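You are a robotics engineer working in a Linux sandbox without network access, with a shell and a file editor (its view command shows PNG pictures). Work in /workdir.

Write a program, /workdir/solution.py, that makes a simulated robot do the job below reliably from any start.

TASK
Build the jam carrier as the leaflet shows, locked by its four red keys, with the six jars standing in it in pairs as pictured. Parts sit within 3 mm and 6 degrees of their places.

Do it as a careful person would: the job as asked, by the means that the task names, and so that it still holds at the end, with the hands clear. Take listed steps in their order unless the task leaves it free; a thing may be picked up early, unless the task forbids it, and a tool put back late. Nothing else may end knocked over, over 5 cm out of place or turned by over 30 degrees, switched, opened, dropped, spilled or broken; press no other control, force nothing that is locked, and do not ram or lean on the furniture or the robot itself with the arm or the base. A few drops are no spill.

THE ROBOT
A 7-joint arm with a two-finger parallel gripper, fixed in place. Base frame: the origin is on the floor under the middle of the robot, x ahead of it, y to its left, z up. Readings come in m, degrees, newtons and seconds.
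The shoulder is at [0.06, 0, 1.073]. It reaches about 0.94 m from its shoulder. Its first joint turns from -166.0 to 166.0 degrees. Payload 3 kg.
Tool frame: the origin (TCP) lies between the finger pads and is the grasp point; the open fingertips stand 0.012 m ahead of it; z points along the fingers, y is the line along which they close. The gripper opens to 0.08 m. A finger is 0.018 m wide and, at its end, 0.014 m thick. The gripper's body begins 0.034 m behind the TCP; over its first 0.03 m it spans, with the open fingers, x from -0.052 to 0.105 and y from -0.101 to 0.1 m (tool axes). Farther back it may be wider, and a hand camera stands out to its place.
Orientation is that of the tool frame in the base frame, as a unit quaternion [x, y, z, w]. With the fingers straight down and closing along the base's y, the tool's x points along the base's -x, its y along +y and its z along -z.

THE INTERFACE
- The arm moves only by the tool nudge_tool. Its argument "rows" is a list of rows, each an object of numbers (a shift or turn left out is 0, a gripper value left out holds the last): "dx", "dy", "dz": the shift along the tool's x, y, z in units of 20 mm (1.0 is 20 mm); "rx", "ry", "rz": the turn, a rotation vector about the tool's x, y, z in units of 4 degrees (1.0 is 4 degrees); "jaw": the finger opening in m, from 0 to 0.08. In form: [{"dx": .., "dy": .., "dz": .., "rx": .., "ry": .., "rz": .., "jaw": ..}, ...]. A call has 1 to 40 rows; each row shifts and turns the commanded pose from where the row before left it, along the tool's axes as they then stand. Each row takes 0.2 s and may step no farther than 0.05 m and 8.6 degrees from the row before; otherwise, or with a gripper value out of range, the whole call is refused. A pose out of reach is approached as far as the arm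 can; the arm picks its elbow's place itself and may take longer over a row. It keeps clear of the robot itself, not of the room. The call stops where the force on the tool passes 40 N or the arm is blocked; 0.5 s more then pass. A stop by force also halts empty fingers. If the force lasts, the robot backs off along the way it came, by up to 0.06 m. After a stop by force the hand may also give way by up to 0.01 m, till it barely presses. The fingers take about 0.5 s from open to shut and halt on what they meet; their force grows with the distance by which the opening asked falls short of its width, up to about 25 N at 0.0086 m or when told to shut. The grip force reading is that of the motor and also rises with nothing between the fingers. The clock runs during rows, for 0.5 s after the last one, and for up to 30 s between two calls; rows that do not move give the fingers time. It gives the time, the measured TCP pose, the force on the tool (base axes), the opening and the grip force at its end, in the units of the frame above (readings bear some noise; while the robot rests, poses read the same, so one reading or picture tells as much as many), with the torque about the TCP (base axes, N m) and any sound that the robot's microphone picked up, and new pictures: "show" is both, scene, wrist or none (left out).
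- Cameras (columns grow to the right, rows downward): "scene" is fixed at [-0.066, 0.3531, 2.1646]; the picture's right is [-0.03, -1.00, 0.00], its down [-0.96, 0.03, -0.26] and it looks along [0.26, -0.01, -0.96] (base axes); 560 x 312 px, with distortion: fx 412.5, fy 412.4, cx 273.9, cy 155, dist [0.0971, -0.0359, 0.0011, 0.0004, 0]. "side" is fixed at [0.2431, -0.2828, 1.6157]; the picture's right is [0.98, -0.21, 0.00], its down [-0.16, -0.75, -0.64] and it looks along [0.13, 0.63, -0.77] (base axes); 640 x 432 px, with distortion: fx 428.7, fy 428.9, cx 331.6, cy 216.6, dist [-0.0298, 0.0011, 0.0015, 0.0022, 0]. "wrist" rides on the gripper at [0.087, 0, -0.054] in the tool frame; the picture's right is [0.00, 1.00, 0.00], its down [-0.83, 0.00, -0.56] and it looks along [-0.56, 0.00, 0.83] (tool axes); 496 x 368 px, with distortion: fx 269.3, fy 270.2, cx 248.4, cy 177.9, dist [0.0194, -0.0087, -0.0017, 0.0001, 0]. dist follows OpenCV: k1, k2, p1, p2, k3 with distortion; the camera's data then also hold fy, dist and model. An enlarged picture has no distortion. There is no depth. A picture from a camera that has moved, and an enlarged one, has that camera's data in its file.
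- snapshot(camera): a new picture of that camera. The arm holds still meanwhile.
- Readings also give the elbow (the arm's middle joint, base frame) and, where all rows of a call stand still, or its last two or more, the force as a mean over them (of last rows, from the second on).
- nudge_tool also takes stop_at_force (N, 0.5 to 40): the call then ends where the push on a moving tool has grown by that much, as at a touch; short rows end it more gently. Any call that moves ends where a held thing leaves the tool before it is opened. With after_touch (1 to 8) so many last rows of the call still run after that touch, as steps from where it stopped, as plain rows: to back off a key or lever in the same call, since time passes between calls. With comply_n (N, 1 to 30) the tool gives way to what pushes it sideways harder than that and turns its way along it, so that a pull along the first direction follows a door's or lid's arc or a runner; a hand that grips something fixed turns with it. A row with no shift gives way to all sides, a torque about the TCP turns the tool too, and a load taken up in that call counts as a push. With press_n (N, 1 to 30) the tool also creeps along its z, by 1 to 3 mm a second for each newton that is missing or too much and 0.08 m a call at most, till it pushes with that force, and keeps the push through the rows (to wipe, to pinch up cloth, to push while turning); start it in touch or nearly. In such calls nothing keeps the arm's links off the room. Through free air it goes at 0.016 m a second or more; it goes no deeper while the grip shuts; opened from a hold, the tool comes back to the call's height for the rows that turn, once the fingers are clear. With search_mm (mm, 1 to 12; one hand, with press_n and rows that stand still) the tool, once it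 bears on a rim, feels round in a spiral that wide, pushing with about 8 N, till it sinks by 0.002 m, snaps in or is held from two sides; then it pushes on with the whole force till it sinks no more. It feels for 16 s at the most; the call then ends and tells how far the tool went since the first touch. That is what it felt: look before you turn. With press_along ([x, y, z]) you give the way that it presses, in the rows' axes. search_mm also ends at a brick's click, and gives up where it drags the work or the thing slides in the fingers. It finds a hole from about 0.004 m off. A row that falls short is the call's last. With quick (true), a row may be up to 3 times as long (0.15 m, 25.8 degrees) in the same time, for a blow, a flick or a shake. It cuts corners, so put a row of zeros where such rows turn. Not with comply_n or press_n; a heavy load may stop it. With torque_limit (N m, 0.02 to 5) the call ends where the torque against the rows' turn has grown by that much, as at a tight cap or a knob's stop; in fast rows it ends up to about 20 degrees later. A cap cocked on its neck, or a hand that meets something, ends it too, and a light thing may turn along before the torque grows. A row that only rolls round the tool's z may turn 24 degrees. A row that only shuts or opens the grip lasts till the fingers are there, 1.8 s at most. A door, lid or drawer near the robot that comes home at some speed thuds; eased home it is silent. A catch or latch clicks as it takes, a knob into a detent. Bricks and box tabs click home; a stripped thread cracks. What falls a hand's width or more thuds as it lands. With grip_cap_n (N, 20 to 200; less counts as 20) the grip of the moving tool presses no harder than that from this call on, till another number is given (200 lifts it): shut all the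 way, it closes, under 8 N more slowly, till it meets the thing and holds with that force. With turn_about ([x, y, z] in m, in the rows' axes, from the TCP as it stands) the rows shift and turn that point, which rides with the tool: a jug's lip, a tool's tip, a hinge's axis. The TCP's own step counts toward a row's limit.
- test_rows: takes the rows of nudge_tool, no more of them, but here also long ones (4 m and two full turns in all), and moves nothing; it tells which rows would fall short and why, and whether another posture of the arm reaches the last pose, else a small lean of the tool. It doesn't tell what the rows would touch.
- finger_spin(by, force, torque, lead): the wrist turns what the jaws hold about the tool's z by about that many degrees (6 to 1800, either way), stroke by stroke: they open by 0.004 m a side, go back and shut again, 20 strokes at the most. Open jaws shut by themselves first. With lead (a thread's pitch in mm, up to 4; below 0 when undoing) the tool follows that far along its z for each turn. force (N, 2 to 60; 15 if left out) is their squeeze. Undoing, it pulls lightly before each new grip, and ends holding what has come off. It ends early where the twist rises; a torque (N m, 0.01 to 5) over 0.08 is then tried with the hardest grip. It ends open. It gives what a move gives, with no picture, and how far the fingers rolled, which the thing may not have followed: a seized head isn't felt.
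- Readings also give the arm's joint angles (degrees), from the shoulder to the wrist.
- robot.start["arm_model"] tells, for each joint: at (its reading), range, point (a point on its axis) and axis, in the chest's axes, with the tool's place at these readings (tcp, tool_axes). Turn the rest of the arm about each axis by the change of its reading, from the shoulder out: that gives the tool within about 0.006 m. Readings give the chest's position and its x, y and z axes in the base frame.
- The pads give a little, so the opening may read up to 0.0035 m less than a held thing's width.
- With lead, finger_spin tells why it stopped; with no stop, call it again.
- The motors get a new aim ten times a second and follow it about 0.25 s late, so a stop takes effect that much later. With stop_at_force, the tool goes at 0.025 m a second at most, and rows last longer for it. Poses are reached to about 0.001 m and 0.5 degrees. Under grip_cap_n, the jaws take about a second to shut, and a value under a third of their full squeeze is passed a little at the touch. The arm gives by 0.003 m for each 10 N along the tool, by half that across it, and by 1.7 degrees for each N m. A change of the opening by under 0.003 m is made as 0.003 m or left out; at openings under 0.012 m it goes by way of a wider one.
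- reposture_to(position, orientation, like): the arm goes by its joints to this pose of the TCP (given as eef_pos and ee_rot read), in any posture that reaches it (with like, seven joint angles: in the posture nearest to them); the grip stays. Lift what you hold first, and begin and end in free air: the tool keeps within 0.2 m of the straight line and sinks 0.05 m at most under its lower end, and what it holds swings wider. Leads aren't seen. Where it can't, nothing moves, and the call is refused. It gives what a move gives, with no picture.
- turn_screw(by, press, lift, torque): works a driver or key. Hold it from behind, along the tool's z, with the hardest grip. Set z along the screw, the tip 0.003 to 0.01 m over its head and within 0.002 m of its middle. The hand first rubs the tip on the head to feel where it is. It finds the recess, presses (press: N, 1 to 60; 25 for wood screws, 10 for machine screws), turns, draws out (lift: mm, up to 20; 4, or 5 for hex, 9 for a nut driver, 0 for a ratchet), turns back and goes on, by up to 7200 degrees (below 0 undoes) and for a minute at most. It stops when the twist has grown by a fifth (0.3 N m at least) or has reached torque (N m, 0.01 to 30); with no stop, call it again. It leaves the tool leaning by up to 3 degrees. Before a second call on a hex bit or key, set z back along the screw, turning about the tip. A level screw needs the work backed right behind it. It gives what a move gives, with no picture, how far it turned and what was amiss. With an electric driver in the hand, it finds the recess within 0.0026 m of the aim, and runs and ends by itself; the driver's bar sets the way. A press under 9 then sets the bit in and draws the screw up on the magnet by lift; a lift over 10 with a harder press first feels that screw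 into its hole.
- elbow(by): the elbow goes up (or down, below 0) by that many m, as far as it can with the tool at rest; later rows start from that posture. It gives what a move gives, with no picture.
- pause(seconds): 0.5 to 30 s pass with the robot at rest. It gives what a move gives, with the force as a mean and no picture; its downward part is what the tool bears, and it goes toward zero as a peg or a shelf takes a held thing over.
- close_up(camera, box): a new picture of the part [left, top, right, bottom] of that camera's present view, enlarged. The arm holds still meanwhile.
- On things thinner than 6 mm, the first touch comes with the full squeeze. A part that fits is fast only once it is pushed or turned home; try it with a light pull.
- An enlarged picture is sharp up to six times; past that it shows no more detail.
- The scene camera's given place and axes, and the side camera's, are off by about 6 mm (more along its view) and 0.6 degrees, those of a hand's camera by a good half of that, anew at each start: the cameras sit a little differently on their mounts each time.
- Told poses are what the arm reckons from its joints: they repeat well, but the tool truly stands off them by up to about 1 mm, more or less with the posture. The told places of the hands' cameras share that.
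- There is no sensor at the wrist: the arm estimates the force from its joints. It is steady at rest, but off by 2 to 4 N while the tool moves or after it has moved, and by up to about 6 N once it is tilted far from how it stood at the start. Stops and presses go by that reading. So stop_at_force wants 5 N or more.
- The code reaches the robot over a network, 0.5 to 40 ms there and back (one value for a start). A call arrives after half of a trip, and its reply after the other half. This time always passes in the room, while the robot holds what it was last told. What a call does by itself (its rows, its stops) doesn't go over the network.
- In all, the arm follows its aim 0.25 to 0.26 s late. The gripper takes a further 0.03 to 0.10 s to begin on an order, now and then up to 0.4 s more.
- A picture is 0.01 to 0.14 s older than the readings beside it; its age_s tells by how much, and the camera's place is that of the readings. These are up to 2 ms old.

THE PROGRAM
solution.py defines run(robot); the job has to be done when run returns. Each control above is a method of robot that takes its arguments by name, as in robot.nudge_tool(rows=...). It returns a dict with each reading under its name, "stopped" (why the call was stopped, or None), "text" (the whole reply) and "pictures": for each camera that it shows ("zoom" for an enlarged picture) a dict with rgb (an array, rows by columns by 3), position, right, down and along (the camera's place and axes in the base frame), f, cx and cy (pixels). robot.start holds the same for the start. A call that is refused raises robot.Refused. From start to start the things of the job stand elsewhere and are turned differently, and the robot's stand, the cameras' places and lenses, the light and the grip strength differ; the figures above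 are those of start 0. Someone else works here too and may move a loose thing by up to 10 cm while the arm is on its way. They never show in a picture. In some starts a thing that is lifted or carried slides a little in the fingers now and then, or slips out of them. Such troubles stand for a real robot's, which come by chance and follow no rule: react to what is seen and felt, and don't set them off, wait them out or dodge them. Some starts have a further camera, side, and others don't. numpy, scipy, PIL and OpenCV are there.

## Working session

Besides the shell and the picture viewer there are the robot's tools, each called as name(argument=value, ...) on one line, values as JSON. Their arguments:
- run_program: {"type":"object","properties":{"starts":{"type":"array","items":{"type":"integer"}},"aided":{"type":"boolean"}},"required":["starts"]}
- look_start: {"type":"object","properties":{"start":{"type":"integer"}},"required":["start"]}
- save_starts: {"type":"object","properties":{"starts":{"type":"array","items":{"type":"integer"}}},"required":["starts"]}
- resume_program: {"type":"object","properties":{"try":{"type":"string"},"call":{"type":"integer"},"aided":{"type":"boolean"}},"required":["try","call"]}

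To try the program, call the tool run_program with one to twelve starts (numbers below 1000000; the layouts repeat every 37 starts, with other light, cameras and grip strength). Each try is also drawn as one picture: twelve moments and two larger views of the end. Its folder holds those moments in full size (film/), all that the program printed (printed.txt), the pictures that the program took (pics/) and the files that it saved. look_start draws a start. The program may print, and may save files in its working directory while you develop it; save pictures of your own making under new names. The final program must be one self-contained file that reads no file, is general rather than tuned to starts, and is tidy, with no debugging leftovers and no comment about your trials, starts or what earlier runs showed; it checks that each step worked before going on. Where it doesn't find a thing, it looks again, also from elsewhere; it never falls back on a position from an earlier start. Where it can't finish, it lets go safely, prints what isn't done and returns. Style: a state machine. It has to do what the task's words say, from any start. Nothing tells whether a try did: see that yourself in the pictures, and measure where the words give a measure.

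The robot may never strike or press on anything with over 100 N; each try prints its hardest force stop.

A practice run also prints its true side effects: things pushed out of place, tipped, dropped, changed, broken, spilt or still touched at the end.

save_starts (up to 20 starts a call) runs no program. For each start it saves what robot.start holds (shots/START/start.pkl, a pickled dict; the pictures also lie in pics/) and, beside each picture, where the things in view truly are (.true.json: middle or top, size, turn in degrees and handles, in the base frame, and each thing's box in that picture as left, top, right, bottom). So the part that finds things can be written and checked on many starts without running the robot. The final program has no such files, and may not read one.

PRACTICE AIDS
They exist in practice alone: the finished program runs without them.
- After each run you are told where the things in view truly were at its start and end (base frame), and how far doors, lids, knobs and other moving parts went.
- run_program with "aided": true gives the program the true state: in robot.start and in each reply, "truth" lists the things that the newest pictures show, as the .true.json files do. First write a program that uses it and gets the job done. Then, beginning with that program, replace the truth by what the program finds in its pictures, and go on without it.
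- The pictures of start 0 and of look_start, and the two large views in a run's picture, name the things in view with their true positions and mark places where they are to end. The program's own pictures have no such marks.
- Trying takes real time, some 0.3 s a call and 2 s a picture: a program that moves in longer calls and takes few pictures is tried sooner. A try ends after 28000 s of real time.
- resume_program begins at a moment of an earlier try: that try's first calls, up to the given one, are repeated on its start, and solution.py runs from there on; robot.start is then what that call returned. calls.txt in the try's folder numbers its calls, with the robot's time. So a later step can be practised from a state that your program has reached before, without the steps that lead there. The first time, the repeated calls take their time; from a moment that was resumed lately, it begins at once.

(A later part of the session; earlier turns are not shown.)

```bash
cd /workdir && cat src/a_geometry.py
```

```text
"""Builds the jam carrier. Lengths are in mm, angles in degrees, poses are 4 x 4 matrices."""
import collections
import copy
import functools
import itertools

import cv2
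import numpy as np
from scipy.spatial import ConvexHull, cKDTree
from scipy.spatial.transform import Rotation

X, Y, Z = np.eye(3)


# ---------------------------------------------------------------- poses

def pose(rotation=None, position=(0, 0, 0)):
    T = np.eye(4)
    if rotation is not None:
        T[:3, :3] = rotation
    T[:3, 3] = position
    return T


def shift(x=0.0, y=0.0, z=0.0):
    return pose(None, (x, y, z))


def spin(axis, angle):
    return pose(Rotation.from_rotvec(np.radians(angle) * np.asarray(axis, float)).as_matrix())


def inv(T):
    return pose(T[:3, :3].T, -T[:3, :3].T @ T[:3, 3])


def apply(T, points):
    return np.asarray(points, float) @ T[:3, :3].T + T[:3, 3]


def motion(six):
    """The pose of a shift and a rotation vector, or the poses of rows of them."""
    T = np.tile(np.eye(4), np.shape(six)[:-1] + (1, 1))
    T[..., :3, :3], T[..., :3, 3] = Rotation.from_rotvec(np.radians(six[..., 3:])).as_matrix(), six[..., :3]
    return T


def six_of(T):
    return np.r_[T[:3, 3], np.degrees(Rotation.from_matrix(T[:3, :3]).as_rotvec())]


def apart(A, B):
    """The distance and the angle between two poses."""
    d = six_of(inv(A) @ B)
    return np.linalg.norm(d[:3]), np.linalg.norm(d[3:])


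def between(A, B, share):
    return A @ motion(six_of(inv(A) @ B) * share)


def shifted(T, vector):
    return pose(T[:3, :3], T[:3, 3] + vector)


def unit(v):
    return v / np.maximum(np.linalg.norm(v, axis=-1, keepdims=True), 1e-9)


def heading(v):
    return np.degrees(np.arctan2(v[1], v[0]))


def level(angle):
    return np.array([np.cos(np.radians(angle)), np.sin(np.radians(angle)), 0.0])


def wrap(angle, period=360.0):
    return (angle + period / 2) % period - period / 2


# ---------------------------------------------------------------- shapes

class Prism:
    """An outline with holes, drawn in two of the axes and pushed out along the third."""

    def __init__(self, axes, span, outline, *holes, round_=False):
        self.axes = ['xyz'.index(a) for a in axes]
        self.low, self.high = span
        self.round = round_
        loops = [self._wound(outline, 1)] + [self._wound(h, -1) for h in holes]
        self.a = np.vstack(loops)
        self.outer = slice(len(loops[0]))
        starts = np.cumsum([0] + [len(loop) for loop in loops])
        self.following = np.concatenate([np.roll(np.arange(a, b), -1) for a, b in zip(starts, starts[1:])])
        self.b = self.a[self.following]
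        self.normal = unit((self.b - self.a)[:, ::-1] * (1, -1))
        self.normal_before = self.normal[np.argsort(self.following)]
        self.corners = np.vstack([self.lift(self.a, self.low), self.lift(self.a, self.high)])

    @staticmethod
    def _wound(loop, sense):
        p = np.array(loop, float)
        area = np.sum(p[:, 0] * np.roll(p[:, 1], -1) - p[:, 1] * np.roll(p[:, 0], -1))
        return p if area * sense > 0 else p[::-1]

    def lift(self, flat, height):
        out = np.empty((len(flat), 3))
        out[:, self.axes[:2]] = flat
        out[:, self.axes[2]] = height
        return out

    def covers(self, flat):
        u, v = flat[:, :1], flat[:, 1:]
        (au, av), (bu, bv) = self.a.T, self.b.T
        spans = (av > v) != (bv > v)
        return (spans & (u < au + (v - av) * (bu - au) / np.where(bv == av, 1, bv - av))).sum(1) % 2 == 1

    def hides(self, points, eye):
        """For each point, whether its line to the eye passes through the prism."""
        p = points[:, self.axes]
        d = eye[self.axes] - p
        w = np.where(np.abs(d[:, 2]) < 1e-9, 1e-9, d[:, 2])
        ends = np.clip(np.sort(np.c_[self.low - p[:, 2], self.high - p[:, 2]] / w[:, None], 1), 0, 1)
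        s, e = p[:, :2] + d[:, :2] * ends[:, :1], p[:, :2] + d[:, :2] * ends[:, 1:]
        near = (ends[:, 1] > ends[:, 0]) & (np.maximum(s, e) > self.a.min(0)).all(1) \
            & (np.minimum(s, e) < self.a.max(0)).all(1)
        s, e = s[near, None], e[near, None]

        def side(a, b, c):
            return (b[..., 0] - a[..., 0]) * (c[..., 1] - a[..., 1]) > (b[..., 1] - a[..., 1]) * (c[..., 0] - a[..., 0])

        cut = (side(s, e, self.a) != side(s, e, self.b)) & (side(self.a, self.b, s) != side(self.a, self.b, e))
        near[near] = cut.any(1) | self.covers(s[:, 0])
        return near

    def edges(self):
        """Each edge as its ends, the normals of its two faces and whether it only shows in outline."""
        out = []
        walls, before = self.lift(self.normal, 0), self.lift(self.normal_before, 0)
        for height, sense in ((self.low, -1), (self.high, 1)):
            cap = np.eye(3)[self.axes[2]] * sense
            out += [(a, b, n, cap, False) for a, b, n in zip(self.lift(self.a, height), self.lift(self.b, height), walls)]
        return out + [(a, b, n, m, self.round)
                      for a, b, n, m in zip(self.lift(self.a, self.low), self.lift(self.a, self.high), walls, before)]

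    def skin(self, step):
        """Points spread evenly over the surface, each with its normal."""
        def spread(length):
            count = max(1, int(round(length / step)))
            return (np.arange(count) + 0.5) / count

        rim = np.vstack([[np.r_[a + share * (b - a), n] for share in spread(np.linalg.norm(b - a))]
                         for a, b, n in zip(self.a, self.b, self.normal)])
        low, size = self.a.min(0), np.ptp(self.a, axis=0)
        face = low + size * np.array(list(itertools.product(*map(spread, size))))
        face = face[self.covers(face)]
        heights = self.low + (self.high - self.low) * spread(self.high - self.low)
        return np.vstack([np.c_[self.lift(rim[:, :2], h), self.lift(rim[:, 2:], 0)] for h in heights]
                         + [np.c_[self.lift(face, h), self.lift(0 * face, s)] for h, s in ((self.low, -1), (self.high, 1))])


class Shape:
    """A rigid body made of prisms, with points along its edges and over its surface; `bevel` is the edges' radius."""

    def __init__(self, *prisms, step=6.0, bevel=0.0):
        self.prisms = prisms
        self.pitch = step / 6
        self.corners = np.vstack([p.corners for p in prisms])
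        self.low, self.high = self.corners.min(0), self.corners.max(0)
        self.middle = (self.low + self.high) / 2
        self.radius = np.linalg.norm(self.high - self.low) / 2
        self.skin, self.normals = np.hsplit(np.vstack([p.skin(step) for p in prisms]), 2)
        rows = []
        for a, b, n, m, smooth in [e for p in prisms for e in p.edges()]:
            count = max(1, int(round(np.linalg.norm(b - a) / self.pitch)))
            points = a + (b - a) * ((np.arange(count) + 0.5) / count)[:, None]
            rows.append(np.c_[points, np.tile(np.r_[unit(b - a), n, m, smooth, bevel], (count, 1))])
        rows = np.vstack(rows)
        free = np.ones(len(rows), bool)
        for p in prisms if len(prisms) > 1 else ():
            for out, back in ((6, 9), (9, 6)):
                q = (rows[:, :3] + 0.3 * rows[:, out:out + 3] - 0.1 * rows[:, back:back + 3])[:, p.axes]
                free &= ~((q[:, 2] > p.low) & (q[:, 2] < p.high) & p.covers(q[:, :2]))
        self.rim = rows[free]
        self.cloud = np.vstack([p.skin(0.6 * step)[:, :3] for p in prisms] + [self.corners, self.rim[::3, :3]])

    def hides(self, points, eye):
        hidden = np.zeros(len(points), bool)
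        ray = unit(points - eye)
        near = np.linalg.norm(np.cross(ray, self.middle - eye), axis=1) < self.radius
        if near.any():
            hidden[near] = np.any([p.hides(points[near], eye) for p in self.prisms], 0)
        return hidden


class Group:
    """Shapes at fixed poses, to be looked at as one."""
    pitch = 1.0

    def __init__(self, bodies):
        self.bodies = bodies
        self.corners = np.vstack([apply(T, shape.corners) for shape, T in bodies])
        self.middle = (self.corners.min(0) + self.corners.max(0)) / 2
        self.radius = np.linalg.norm(np.ptp(self.corners, axis=0)) / 2
        self.rim = np.vstack([np.c_[apply(T, shape.rim[:, :3]), shape.rim[:, 3:12] @ np.kron(np.eye(3), T[:3, :3].T),
                                    shape.rim[:, 12:]] for shape, T in bodies])

    def hides(self, points, eye):
        return hidden_by(self.bodies, points, eye)


def hidden_by(bodies, points, eye):
    hidden = np.zeros(len(points), bool)
    for shape, T in bodies:
        back = inv(T)
        hidden |= shape.hides(apply(back, points), apply(back, eye))
    return hidden


def rectangle(u0, u1, v0, v1):
    return [(u0, v0), (u1, v0), (u1, v1), (u0, v1)]


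def box(x0, x1, y0, y1, z0, z1):
    return Prism('xyz', (z0, z1), rectangle(x0, x1, y0, y1))


def drum(radius, z0, z1):
    return Prism('xyz', (z0, z1), [radius * level(a)[:2] for a in range(0, 360, 15)], round_=True)


def mirrored(half):
    """An outline from its half on the positive side of the first axis."""
    return half + [(-u, v) for u, v in half[::-1]]


def fourfold(quarter):
    return mirrored([(u, -v) for u, v in quarter] + quarter[::-1])


def slot(middle, half, mouth, depth):
    """A slot with chamfers in an outline that runs along the first axis; depth is signed."""
    chamfer = np.sign(depth) * 2
    return [(middle - half - 2, mouth), (middle - half, mouth + chamfer), (middle - half, mouth + depth),
            (middle + half, mouth + depth), (middle + half, mouth + chamfer), (middle + half + 2, mouth)]


KEY_HOLES = [rectangle(100, 117, -4.5, 4.5), rectangle(-117, -100, -4.5, 4.5)]
FLOOR_OUTLINE = fourfold([(90, 68), (90, 24), (124, 24), (127, 21)])
FLOOR = Shape(Prism('xyz', (12, 24), FLOOR_OUTLINE, rectangle(-90, 90, -2.5, 2.5), *KEY_HOLES))
END_OUTLINE = mirrored([(78, 0), (78, 70), (70.5, 70), (68.5, 68), (68.5, 45.5), (59.5, 45.5), (59.5, 65.5),
                        (23.5, 152), (15.5, 159)])
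END = Shape(Prism('xzy', (-5, 5), END_OUTLINE, rectangle(-24.5, 24.5, 11.5, 24.5), rectangle(-10.5, 10.5, 127.5, 144.5)))
RACKED_ENDS = Shape(*[Prism('xzy', (y - 5, y + 5), [(u, max(v + 8, 29)) for u, v in END_OUTLINE]) for y in (-25, 25)])
SIDE = Shape(Prism('xzy', (-4, 4), mirrored(slot(95.25, 5.75, 0, 22.5) + [(113, 0), (113, 46)])))
RACKED_SIDES = Shape(box(-113, 113, 16, 24, 25, 54), box(-113, 113, 56, 64, 25, 54))
LONG = Shape(Prism('xzy', (-2, 2), mirrored([(87, 0), (89, 2), (89, 42)] + slot(30.4, 2.5, 42, -18.25)[::-1])))
SHORT = Shape(Prism('xzy', (-2, 2), slot(0, 2.5, 0, 18.25) + [(59, 0), (59, 36), (-59, 36), (-59, 0)]))
BAR = Shape(Prism('xyz', (0, 16), fourfold([(124, 10), (127, 7)]), *KEY_HOLES), bevel=1.2)
KEY = Shape(Prism('yzx', (-8, 8), mirrored([(4, 0), (4, 20), (8, 20), (8, 38)])), step=4.0, bevel=2.0)
JAR = Shape(drum(26, 0, 55), drum(22.5, 61, 74))
LID = Shape(drum(22.5, 61, 73.4))


def rack(length, width, top, rows):
    rails = [[(y + s * (half + 6), 8), (y + s * (half + 6), top), (y + s * half, top), (y + s * half, 8)][::-s]
             for y, half in rows for s in (-1, 1)]
    return Shape(Prism('yzx', (-length, length), [(width, 8), (width, 0), (-width, 0), (-width, 8)] + sum(rails, [])))


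END_RACK = rack(84, 46, 29, [(-25, 5.5), (25, 5.5)])
SIDE_RACK = rack(130, 82, 25, [(-60, 2.5), (-20, 2.5), (20, 4.5), (60, 4.5)])
RACK_PLATE = Shape(box(-130, 130, -82, 82, 0, 15), step=12.0)
BLOCK_HOLES = (-75, -25, 25, 75)
BLOCK = Shape(Prism('xyz', (0, 24), rectangle(-100, 100, -22, 22),
                    *[rectangle(x - 8.5, x + 8.5, -4.5, 4.5) for x in BLOCK_HOLES]))
LEAFLET = Shape(Prism('yzx', (-210, 210), [(0, 3), (149, 260), (152, 258), (3, 1)]), step=12.0)
FINGER = Shape(Prism('yzx', (-9.5, 9.5), [(-0.5, 10), (14.5, 10), (15, -6), (27, -22), (27, -36), (14, -36), (14, -22),
                                          (6, -7), (-0.5, -7)]))
PADS = Shape(box(-9, 9, 40, 49.35, -5.6, 9.25), box(-9, 9, -49.35, -40, -5.6, 9.25), step=3.0)
PADS.rim = PADS.rim[(np.abs(PADS.rim[:, 1]) > 42) & (np.abs(PADS.rim[:, 3]) < 0.5)
                    & ~((np.abs(PADS.rim[:, 4]) > 0.9) & (PADS.rim[:, 0] > 8) & (PADS.rim[:, 2] < 0))]


def fingers(tool, gap):
    return [(FINGER, tool @ spin(Z, a) @ shift(0, gap / 2, 0)) for a in (0, 180)]
```

```bash
cd /workdir && cat src/b_vision.py
```

```text
# ---------------------------------------------------------------- pictures

# Ranges of hue (degrees) and saturation in the plane of log(red / green) and log(blue / green), the table being grey,
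# each with the least brightness for which it holds.
HUES = dict(wood=[(-81, -47, 0.2, 0.9, 0), (-100, -47, 0.1, 0.4, 240)], brown=[(-52, -22, 0.17, 0.7, 0)],
            green=[(-168, -124, 0.22, 9, 0)], red=[(-14, 10, 0.45, 9, 0)], purple=[(30, 74, 0.22, 9, 0)],
            yellow=[(-98, -73, 0.36, 9, 0), (-80, -50, 0.8, 9, 0)])


def ramp(value, width):
    return np.clip(0.5 + value / width, 0, 1)


class Picture:
    """A picture without distortion, with the camera's pose and the hand's parts that are in front."""

    def __init__(self, data, tool, mount, in_front=(), grey=(0, 0)):
        rgb = np.ascontiguousarray(data['rgb'])
        self.f = np.array([data['f'], data.get('fy', data['f'])], float)
        self.c = np.array([data['cx'], data['cy']], float)
        self.size = np.array(rgb.shape[1::-1])
        if np.any(data.get('dist', 0)):
            K = np.array([[self.f[0], 0, self.c[0]], [0, self.f[1], self.c[1]], [0, 0, 1]])
            maps = cv2.initUndistortRectifyMap(K, np.array(data['dist'], float), None, K, rgb.shape[1::-1], cv2.CV_32F)
            rgb = cv2.remap(rgb, *maps, cv2.INTER_CUBIC, borderMode=cv2.BORDER_REPLICATE)
        self.rgb = cv2.GaussianBlur(rgb.astype(np.float32), (0, 0), 0.6)
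        self.tool, self.camera = tool, tool @ mount
        self.in_front, self.grey = list(in_front), grey
        self.maps = {}

    def project(self, points):
        v = (points - self.camera[:3, 3]) @ self.camera[:3, :3]
        return v[..., :2] / np.maximum(v[..., 2:], 1.0) * self.f + self.c

    def shows(self, pixels, border=2):
        return ((pixels > border) & (pixels < self.size - 1 - border)).all(-1)

    def ray(self, pixels):
        return unit(np.concatenate([(pixels - self.c) / self.f, np.ones(np.shape(pixels)[:-1] + (1,))], -1)
                    @ self.camera[:3, :3].T)

    def chroma(self):
        light = np.log(cv2.GaussianBlur(self.rgb, (0, 0), 0.6).clip(0) + 6)
        return light[..., [0, 2]] - light[..., [1]] - np.float32(self.grey)

    def colour(self, name):
        """How much each pixel is of that colour, from 0 to 1."""
        if name not in self.maps:
            chroma = self.chroma()
            hue, saturation = heading(chroma.transpose(2, 0, 1)), np.linalg.norm(chroma, axis=2)
            light = self.rgb.max(2)
            if name == 'paper':
                share = ramp(0.2 - saturation, 0.08) * ramp(light / np.median(light[saturation < 0.1]) - 1.17, 0.12)
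            else:
                share = np.max([ramp(np.minimum(hue - low, high - hue), 6) * (light >= bright)
                                * ramp(np.minimum(saturation - least, most - saturation), 0.1)
                                for low, high, least, most, bright in HUES[name]], 0)
            self.maps[name] = share.astype(np.float32)
        return self.maps[name]

    def coloured(self, shape, T, colour, others):
        """For each point of a shape that should be in plain view, how much it is of that colour."""
        points, eye = apply(T, shape.skin), self.camera[:3, 3]
        points = points[(((shape.normals @ T[:3, :3].T) * unit(eye - points)).sum(1) > 0.3) & self.shows(self.project(points), 6)]
        points = points[~hidden_by(others + self.in_front, points, eye)]
        return sample(self.colour(colour), self.project(points)) if len(points) else np.empty(0)

    def silhouette(self, bodies, grow=0):
        mask = np.zeros(self.size[::-1], np.uint8)
        for shape, T in bodies:
            for prism in shape.prisms:
                low, high = (self.project(apply(T, prism.lift(prism.a, h))) for h in (prism.low, prism.high))
                ahead = prism.following
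                faces = [low[prism.outer], high[prism.outer]] + list(np.stack([low, low[ahead], high[ahead], high], 1))
                for face in faces:
                    cv2.fillPoly(mask, [np.clip(face * 8, -8e4, 8e4).astype(np.int32)], 1, shift=3)
        return cv2.dilate(mask, np.ones((2 * grow + 1,) * 2, np.uint8)) > 0

    def edge_distance(self, colour):
        """For each of eight directions, how many pixels it is to the nearest such edge beside that colour."""
        if ('edges', colour) not in self.maps:
            light = np.log(cv2.GaussianBlur(self.rgb, (0, 0), 0.8).clip(0) + 25) * 1000
            gu, gv = cv2.Sobel(light, -1, 1, 0), cv2.Sobel(light, -1, 0, 1)
            best = np.hypot(gu, gv).argmax(2)[..., None]
            gu, gv = (np.take_along_axis(g, best, 2)[..., 0] for g in (gu, gv))
            edge = cv2.Canny(gu.astype(np.int16), gv.astype(np.int16), 130, 260, L2gradient=True) > 0
            if colour is not None:
                edge &= cv2.dilate(self.colour(colour), np.ones((5, 5))) > 0.4
            turn = np.degrees(np.arctan2(gv, gu))
            self.maps['edges', colour] = np.stack([
                cv2.distanceTransform((~(edge & (np.abs(wrap(turn - 22.5 * k, 180)) < 26))).astype(np.uint8),
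                                      cv2.DIST_L2, 3) for k in range(8)]).clip(0, 255).round().astype(np.uint8)
        return self.maps['edges', colour]

    def near_edge(self, colour, pixels, normals, spread):
        """From 0 to 1, how near each pixel is to an edge beside that colour whose normal has about that heading."""
        u, v = np.clip(pixels + 0.5, 0, self.size - 1).astype(int).transpose(2, 0, 1)
        return np.exp(-0.5 * (self.edge_distance(colour)[np.round(normals / 22.5).astype(int) % 8, v, u] / spread) ** 2)


def sample(image, pixels):
    flat = pixels.reshape(-1, 2).astype(np.float32)
    padded = np.resize(flat, (-(-len(flat) // 1000), 1000, 2))
    values = cv2.remap(image, padded, None, cv2.INTER_LINEAR, borderMode=cv2.BORDER_REPLICATE)
    return values.reshape((-1,) + image.shape[2:])[:len(flat)].reshape(pixels.shape[:-1] + image.shape[2:])


class Edges:
    """The points on a shape's edges that a picture should show."""

    def __init__(self, picture, shape, T, others=(), spacing=4.0):
        self.picture = picture
        eye = apply(inv(T), picture.camera[:3, 3])
        rim = shape.rim
        view = unit(eye - rim[:, :3])
        first, second = (view * rim[:, 6:9]).sum(1), (view * rim[:, 9:12]).sum(1)
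        outline = (first > 0) != (second > 0)
        keep = outline | ((first > 0) & (second > 0) & (rim[:, 12] == 0))
        keep &= picture.shows(picture.project(apply(T, rim[:, :3])), 4)
        rim, outline = rim[keep], outline[keep]
        points = apply(T, rim[:, :3])
        step = picture.project(apply(T, rim[:, :3] + rim[:, 3:6] * shape.pitch)) - picture.project(points)
        run = np.floor(np.cumsum(np.minimum(np.linalg.norm(step, axis=1), spacing)) / spacing)
        keep = np.diff(run, prepend=-1) > 0
        keep[keep] = ~shape.hides(rim[keep, :3] + 0.2 * (rim[keep, 6:9] + rim[keep, 9:12]), eye)
        rim, outline, step = rim[keep], outline[keep], step[keep]
        out, across = rim[:, 6:9] + rim[:, 9:12], np.cross(rim[:, 3:6], eye - rim[:, :3])
        bulge = unit(np.where(outline[:, None], across * (across * out).sum(1, keepdims=True), out))
        rim[:, :3] += rim[:, 13:] * (bulge - 2 * out / (out * out).sum(1, keepdims=True))
        points = apply(T, rim[:, :3])
        pixels = picture.project(points)
        normal = unit(step[:, ::-1] * (1, -1))
        outward = picture.project(apply(T, rim[:, :3] + rim[:, 6:9] + rim[:, 9:12])) - pixels
        normal *= np.where((normal * outward).sum(1) < 0, -1, 1)[:, None]
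        depth = np.linalg.norm(points - picture.camera[:3, 3], axis=1)
        keep = np.ones(len(points), bool)
        for side in (-2.5, 2.5):
            beside = picture.camera[:3, 3] + picture.ray(pixels + side * normal) * (depth - 1.5)[:, None]
            keep &= ~hidden_by(list(others) + picture.in_front, beside, picture.camera[:3, 3])
        self.local, self.outline = rim[keep, :3], outline[keep]
        self.pixels, self.normal, self.scale = pixels[keep], normal[keep], picture.f[0] / depth[keep]
        self.count = int(keep.sum())

    def read(self, colour=None, reach=2.0):
        """Reads the contrast along a short line across each point."""
        half = int(np.clip(reach * np.median(self.scale), 4, 30))
        self.offsets = np.arange(-half - 1, half + 1.1, 0.5)
        line = self.pixels[:, None] + self.normal[:, None] * self.offsets[:, None]
        along = self.normal[:, None, ::-1] * (1, -1)
        profile = sum(sample(self.picture.rgb, line + k * along) for k in (-1.2, 0, 1.2)) / 3
        self.change = change = np.linalg.norm(profile[:, 4:] - profile[:, :-4], axis=2)
        contrast = change / (np.linalg.norm(profile[:, 4:] + profile[:, :-4], axis=2) / 2 + 40)
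        self.offsets, line = self.offsets[2:-2], line[:, 2:-2]
        self.strength = contrast ** 2 / (contrast ** 2 + 0.06 ** 2) * self.picture.shows(line)
        if colour is not None:
            own = self.picture.colour(colour)
            self.strength *= 0.25 + 0.75 * np.maximum(sample(own, line - 1.5 * self.normal[:, None]),
                                                      sample(own, line - 3.0 * self.normal[:, None]))
        self.strength[:, [0, -1]] = 0
        self.strength[:, 1:-1] *= (change[:, 1:-1] >= change[:, :-2]) & (change[:, 1:-1] > change[:, 2:])
        return self

    def predicted(self, T):
        return ((self.picture.project(apply(T, self.local)) - self.pixels) * self.normal).sum(1)

    def match(self, predicted, spread):
        """The offset of the likeliest edge near each predicted offset, and how much it counts."""
        miss = (self.offsets - predicted[:, None]) / (spread * np.hypot(self.scale, 1.5))[:, None]
        merit = self.strength * np.exp(-0.5 * miss ** 2)
        rows, best = np.arange(self.count), np.clip(merit.argmax(1), 1, len(self.offsets) - 2)
        a, b, c = (self.change[rows, best + k] for k in (-1, 0, 1))
        return self.offsets[best] + 0.25 * np.clip((a - c) / np.minimum(a - 2 * b + c, -1e-6), -1, 1), merit[rows, best]

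    def nearness(self, poses, colour, blur):
        """For each pose, how well the points lie on like edges of the picture."""
        pixels = self.picture.project(self.local @ poses[:, :3, :3].transpose(0, 2, 1) + poses[:, None, :3, 3])
        near = self.picture.near_edge(colour, pixels, heading(self.normal.T), np.hypot(blur * self.scale, 0.9))
        return (near * np.where(self.outline, 1.0, 0.5)).sum(1)


def slopes(predict, size=6):
    base = predict(np.zeros(size))
    return base, np.stack([(predict(0.01 * e) - base) / 0.01 for e in np.eye(size)], 1)


class Fit:
    """A shape's pose from its edges in some pictures.

    The first guess is trusted to within `slack`: three shifts and three turns in the axes of `frame`.
    `support` tells what share of the outline was found, and `latest` what share in the last picture.
    """

    def __init__(self, shape, guess, pictures, slack, frame=None, others=(), colour=None):
        self.shape, self.pictures, self.others, self.colour = shape, pictures, others, colour
        self.frame = guess @ shift(*shape.middle) if frame is None else frame
        self.within = inv(self.frame) @ guess
        self.slack = np.array(slack, float)
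        self.six = np.zeros(6)
        self.support, self.latest, self.seen = 0.0, 0.0, 0
        self._scan()
        for spreads in ((1.0, 0.8, 0.6), (0.6, 0.45, 0.45)):
            edges = [e.read(colour) for e in self._edges(4.0)]
            for spread in spreads if edges else ():
                self._refine(edges, spread)

    @property
    def pose(self):
        return self._at(self.six)

    def _at(self, six):
        return self.frame @ motion(six) @ self.within

    def _edges(self, spacing):
        edges = [Edges(p, self.shape, self.pose, self.others, spacing) for p in self.pictures]
        return [e for e in edges if e.count > 3]

    def _scan(self):
        """Tries many poses within the slack, in ever smaller clouds round the best."""
        random = np.random.default_rng(0)
        lever = np.r_[1, 1, 1, np.full(3, np.radians(self.shape.radius))]
        width = np.max(self.slack * lever)
        leaders = np.zeros((1, 6))
        while width > 0.6:
            edges = self._edges(4.0)
            total = sum(e.count for e in edges)
            if not edges:
                return
            if total > 240:
                edges = self._edges(total / 50)
            count = 2000 if len(leaders) == 1 else 900
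            cloud = random.normal(size=(count, 6)) * np.minimum(self.slack, width / lever)
            trials = np.vstack([leaders, np.resize(leaders, (count, 6)) + cloud])
            width /= 3
            poses = self._at(trials)
            score = sum(e.nearness(poses, self.colour, width) for e in edges) / sum(e.count for e in edges)
            score -= 0.004 * ((trials / self.slack) ** 2).sum(1)
            leaders = []
            while len(leaders) < 20 and score.max() > -np.inf:
                leaders.append(trials[score.argmax()])
                score[np.linalg.norm((trials - leaders[-1]) * lever, axis=1) < 1.5 * width] = -np.inf
            self.six = leaders[0]

    def _refine(self, edges, spread):
        H, g = np.diag(self.slack ** -2.0), -self.six / self.slack ** 2
        merits = []
        for e in edges:
            predicted, J = slopes(lambda d: e.predicted(self._at(self.six + d)))
            found, merit = e.match(predicted, spread)
            weight = merit / (0.8 ** 2 + (0.5 * e.scale) ** 2)
            H, g = H + J.T @ (J * weight[:, None]), g + J.T @ (weight * (found - predicted))
            merits.append(merit[e.outline])
        self.six = self.six + np.linalg.solve(H, g)
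        self.latest = merits[-1].sum() / max(len(merits[-1]), 1)
        merits = np.concatenate(merits)
        self.support, self.seen = merits.sum() / max(len(merits), 1), len(merits)


class Search:
    """Looks for a shape of some colour anywhere on a round patch of the table.

    `known` lists the things found so far as shape, pose and colour: what they cover tells nothing.
    """

    def __init__(self, pictures, colour, known, middle, radius):
        self.pictures, self.colour, self.middle, self.radius = pictures, colour, np.asarray(middle, float), radius
        self.known = [(shape, T) for shape, T, _ in known]
        self.random = np.random.default_rng(0)
        self.evidence = []
        for p in pictures:
            own = p.colour(colour)
            blind = p.silhouette(p.in_front + [(s, T) for s, T, c in known if c in (colour, 'paper')], 2)
            blind |= p.silhouette(self.known) & (own < 0.5)
            blind[[0, -1]] = blind[:, [0, -1]] = True
            self.evidence.append((2 * own - 1) * ~blind)

    def _seeds(self, heights):
        """For each height over the table, a place where the colour shows if it is that high; none if it shows nowhere."""
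        rays = [(p.camera[:3, 3], p.ray(np.argwhere(evidence > 0.3)[:, ::-1])) for p, evidence in zip(self.pictures, self.evidence)]
        rays = np.vstack([np.c_[np.broadcast_to(eye, ways.shape), ways][ways[:, 2] < -0.05] for eye, ways in rays])

        def at(rows, height):
            return rows[:, :3] + rows[:, 3:] * ((self.middle[2] + height - rows[:, 2]) / rows[:, 5])[:, None]

        rays = rays[np.linalg.norm((at(rays, heights.mean()) - self.middle)[:, :2], axis=1) < self.radius]
        return at(self.random.choice(rays, len(heights)), heights) if len(rays) else []

    def _overlap(self, skin, trials):
        """For each trial pose: the share of the surface that shows in the colour less the share that shows outside it."""
        turns, places = trials[:, :3, :3].transpose(0, 2, 1), trials[:, :3, 3]
        points, normals = skin[:, :3] @ turns + places[:, None], skin[:, 3:] @ turns
        score = np.zeros(len(trials))
        for p, evidence in zip(self.pictures, self.evidence):
            facing = (normals @ unit(p.camera[:3, 3] - places)[..., None])[..., 0].clip(0)
            score += (sample(evidence, p.project(points)) * facing).mean(1)
        possible = (np.linalg.norm((places - self.middle)[:, :2], axis=1) < self.radius) & (points[..., 2].min(1) > self.middle[2] - 3)
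        return np.where(possible, 2 * score, -np.inf)

    def _outline(self, rim, trials, blur):
        """For each trial pose: the share of its edges that lie on like edges of the pictures."""
        turns, places = trials[:, :3, :3].transpose(0, 2, 1), trials[:, :3, 3]
        points, score = rim[:, :3] @ turns + places[:, None], np.zeros(len(trials))
        for p in self.pictures:
            view = p.camera[:3, 3] - places
            first, second = [(rim[:, k:k + 3] @ turns @ view[..., None])[..., 0] > 0 for k in (6, 9)]
            pixels = p.project(points)
            step = p.project(points + rim[:, 3:6] @ turns) - pixels
            weight = np.where(first != second, 1, 0.5 * first * (rim[:, 12] == 0)) * np.linalg.norm(step, axis=2)
            spread = np.hypot(blur * p.f[0] / np.linalg.norm(view, axis=1, keepdims=True), 0.9)
            near = p.near_edge(self.colour, pixels, heading(step.T).T + 90, spread) * p.shows(pixels)
            score += (near * weight).sum(1) / weight.sum(1).clip(1)
        return score

    def guesses(self, shape, rest, period, most, tumbled):
        """The likeliest poses of the shape resting so on the table or, if tumbled, tilted from that and lying on anything.

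        Many random poses each climb toward a better match in ever smaller steps, and the worst are dropped on the way.
        """
        def rate(poses, blur):
            poses = poses.astype(np.float32)
            return self._overlap(skin, poses) + (self._outline(rim, poses, blur) if tumbled else 0)

        random, count = self.random, 9000 if tumbled else 1500
        skin = np.float32(random.permutation(np.c_[shape.skin - shape.middle, shape.normals])[:100])
        rim = np.float32(random.permutation(np.c_[shape.rim[:, :3] - shape.middle, shape.rim[:, 3:]])[:90])
        places = self._seeds(apply(rest, shape.middle)[2] + tumbled * random.exponential(30, count))
        if not len(places):
            return []
        places += random.normal(size=(count, 3)) * (0.3 * shape.radius * tumbled) * (1, 1, 0)
        trials = motion(np.c_[places, np.zeros((count, 2)), random.uniform(0, period, count)])
        trials = trials @ motion(tumbled * random.normal(size=(count, 6)) * (0, 0, 0, 22, 22, 0)) @ pose(rest[:3, :3])
        scores, climbers = rate(trials, 0.1 * shape.radius), 60 * most if tumbled else 10 * most
        for share in np.geomspace(0.25, 0.02, 14 if tumbled else 6):
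            width, angle = share * shape.radius, np.degrees(share)
            leaders = self._distinct(trials, scores, 0.25 * shape.radius, shape.radius, int(climbers * (4 * share) + 2 * most))
            if not len(leaders):
                return []
            size = (len(leaders), count // 3 // len(leaders) + 2)
            steps = random.normal(size=size + (6,)) * random.uniform(0.1, 1, size + (1,)) * (np.arange(size[1]) > 0)[:, None]
            steps = motion(steps.reshape(-1, 6) * (width, width, tumbled * width, 1.5 * tumbled * angle, 1.5 * tumbled * angle, angle))
            trials = np.repeat(leaders, size[1], axis=0)
            trials[:, :3, :3], trials[:, :3, 3] = steps[:, :3, :3] @ trials[:, :3, :3], trials[:, :3, 3] + steps[:, :3, 3]
            scores = rate(trials, 0.4 * width)
            best = scores.reshape(size).argmax(1) + size[1] * np.arange(size[0])
            trials, scores = trials[best], scores[best]
        return [T @ shift(*-shape.middle) for T in self._distinct(trials, scores, 0.3 * shape.radius, shape.radius, most)]

    @staticmethod
    def _distinct(trials, score, gap, lever, most):
        score, best = score.copy(), []
        marks = (trials[:, :3] * np.r_[np.full(3, 0.7 * lever), 1]).reshape(len(trials), -1)
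        while len(best) < most and score.max() > -np.inf:
            best.append(score.argmax())
            score[((marks - marks[best[-1]]) ** 2).sum(1) < gap ** 2] = -np.inf
        return trials[best]

    def fill(self, shape, T):
        """How well the colour fills the shape's picture and ends at its outline."""
        inside, outside = [], []
        for p, evidence in zip(self.pictures, self.evidence):
            mask = p.silhouette([(shape, T)]).astype(np.uint8)
            inside.append(evidence[cv2.erode(mask, np.ones((3, 3))) > 0])
            outside.append(evidence[cv2.dilate(mask, np.ones((9, 9))) > cv2.dilate(mask, np.ones((3, 3)))])
        inside, outside = np.concatenate(inside), np.concatenate(outside)
        return (inside > 0).sum() / ((inside != 0).sum() + 20) - (outside > 0).sum() / ((outside != 0).sum() + 20)

    def best(self, shape, rests, period, most, tumbled=False):
        """Fits of the likeliest poses; each has a `merit` from 0 to 1."""
        loose = 2 + 0.04 * shape.radius
        turn = min(np.degrees(loose / shape.radius), 8)
        slack = (loose, loose, loose, 8, 8, turn) if tumbled else (loose, loose, 0.5, 0.2, 0.2, turn)
        fits = []
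        for guess in [g for rest in rests for g in self.guesses(shape, rest, period, most, tumbled)]:
            fit = Fit(shape, guess, self.pictures, slack, shift(*apply(guess, shape.middle)), self.known, self.colour)
            fit.merit = (fit.support + self.fill(shape, fit.pose)) / 2
            fits.append(fit)
        return fits
```

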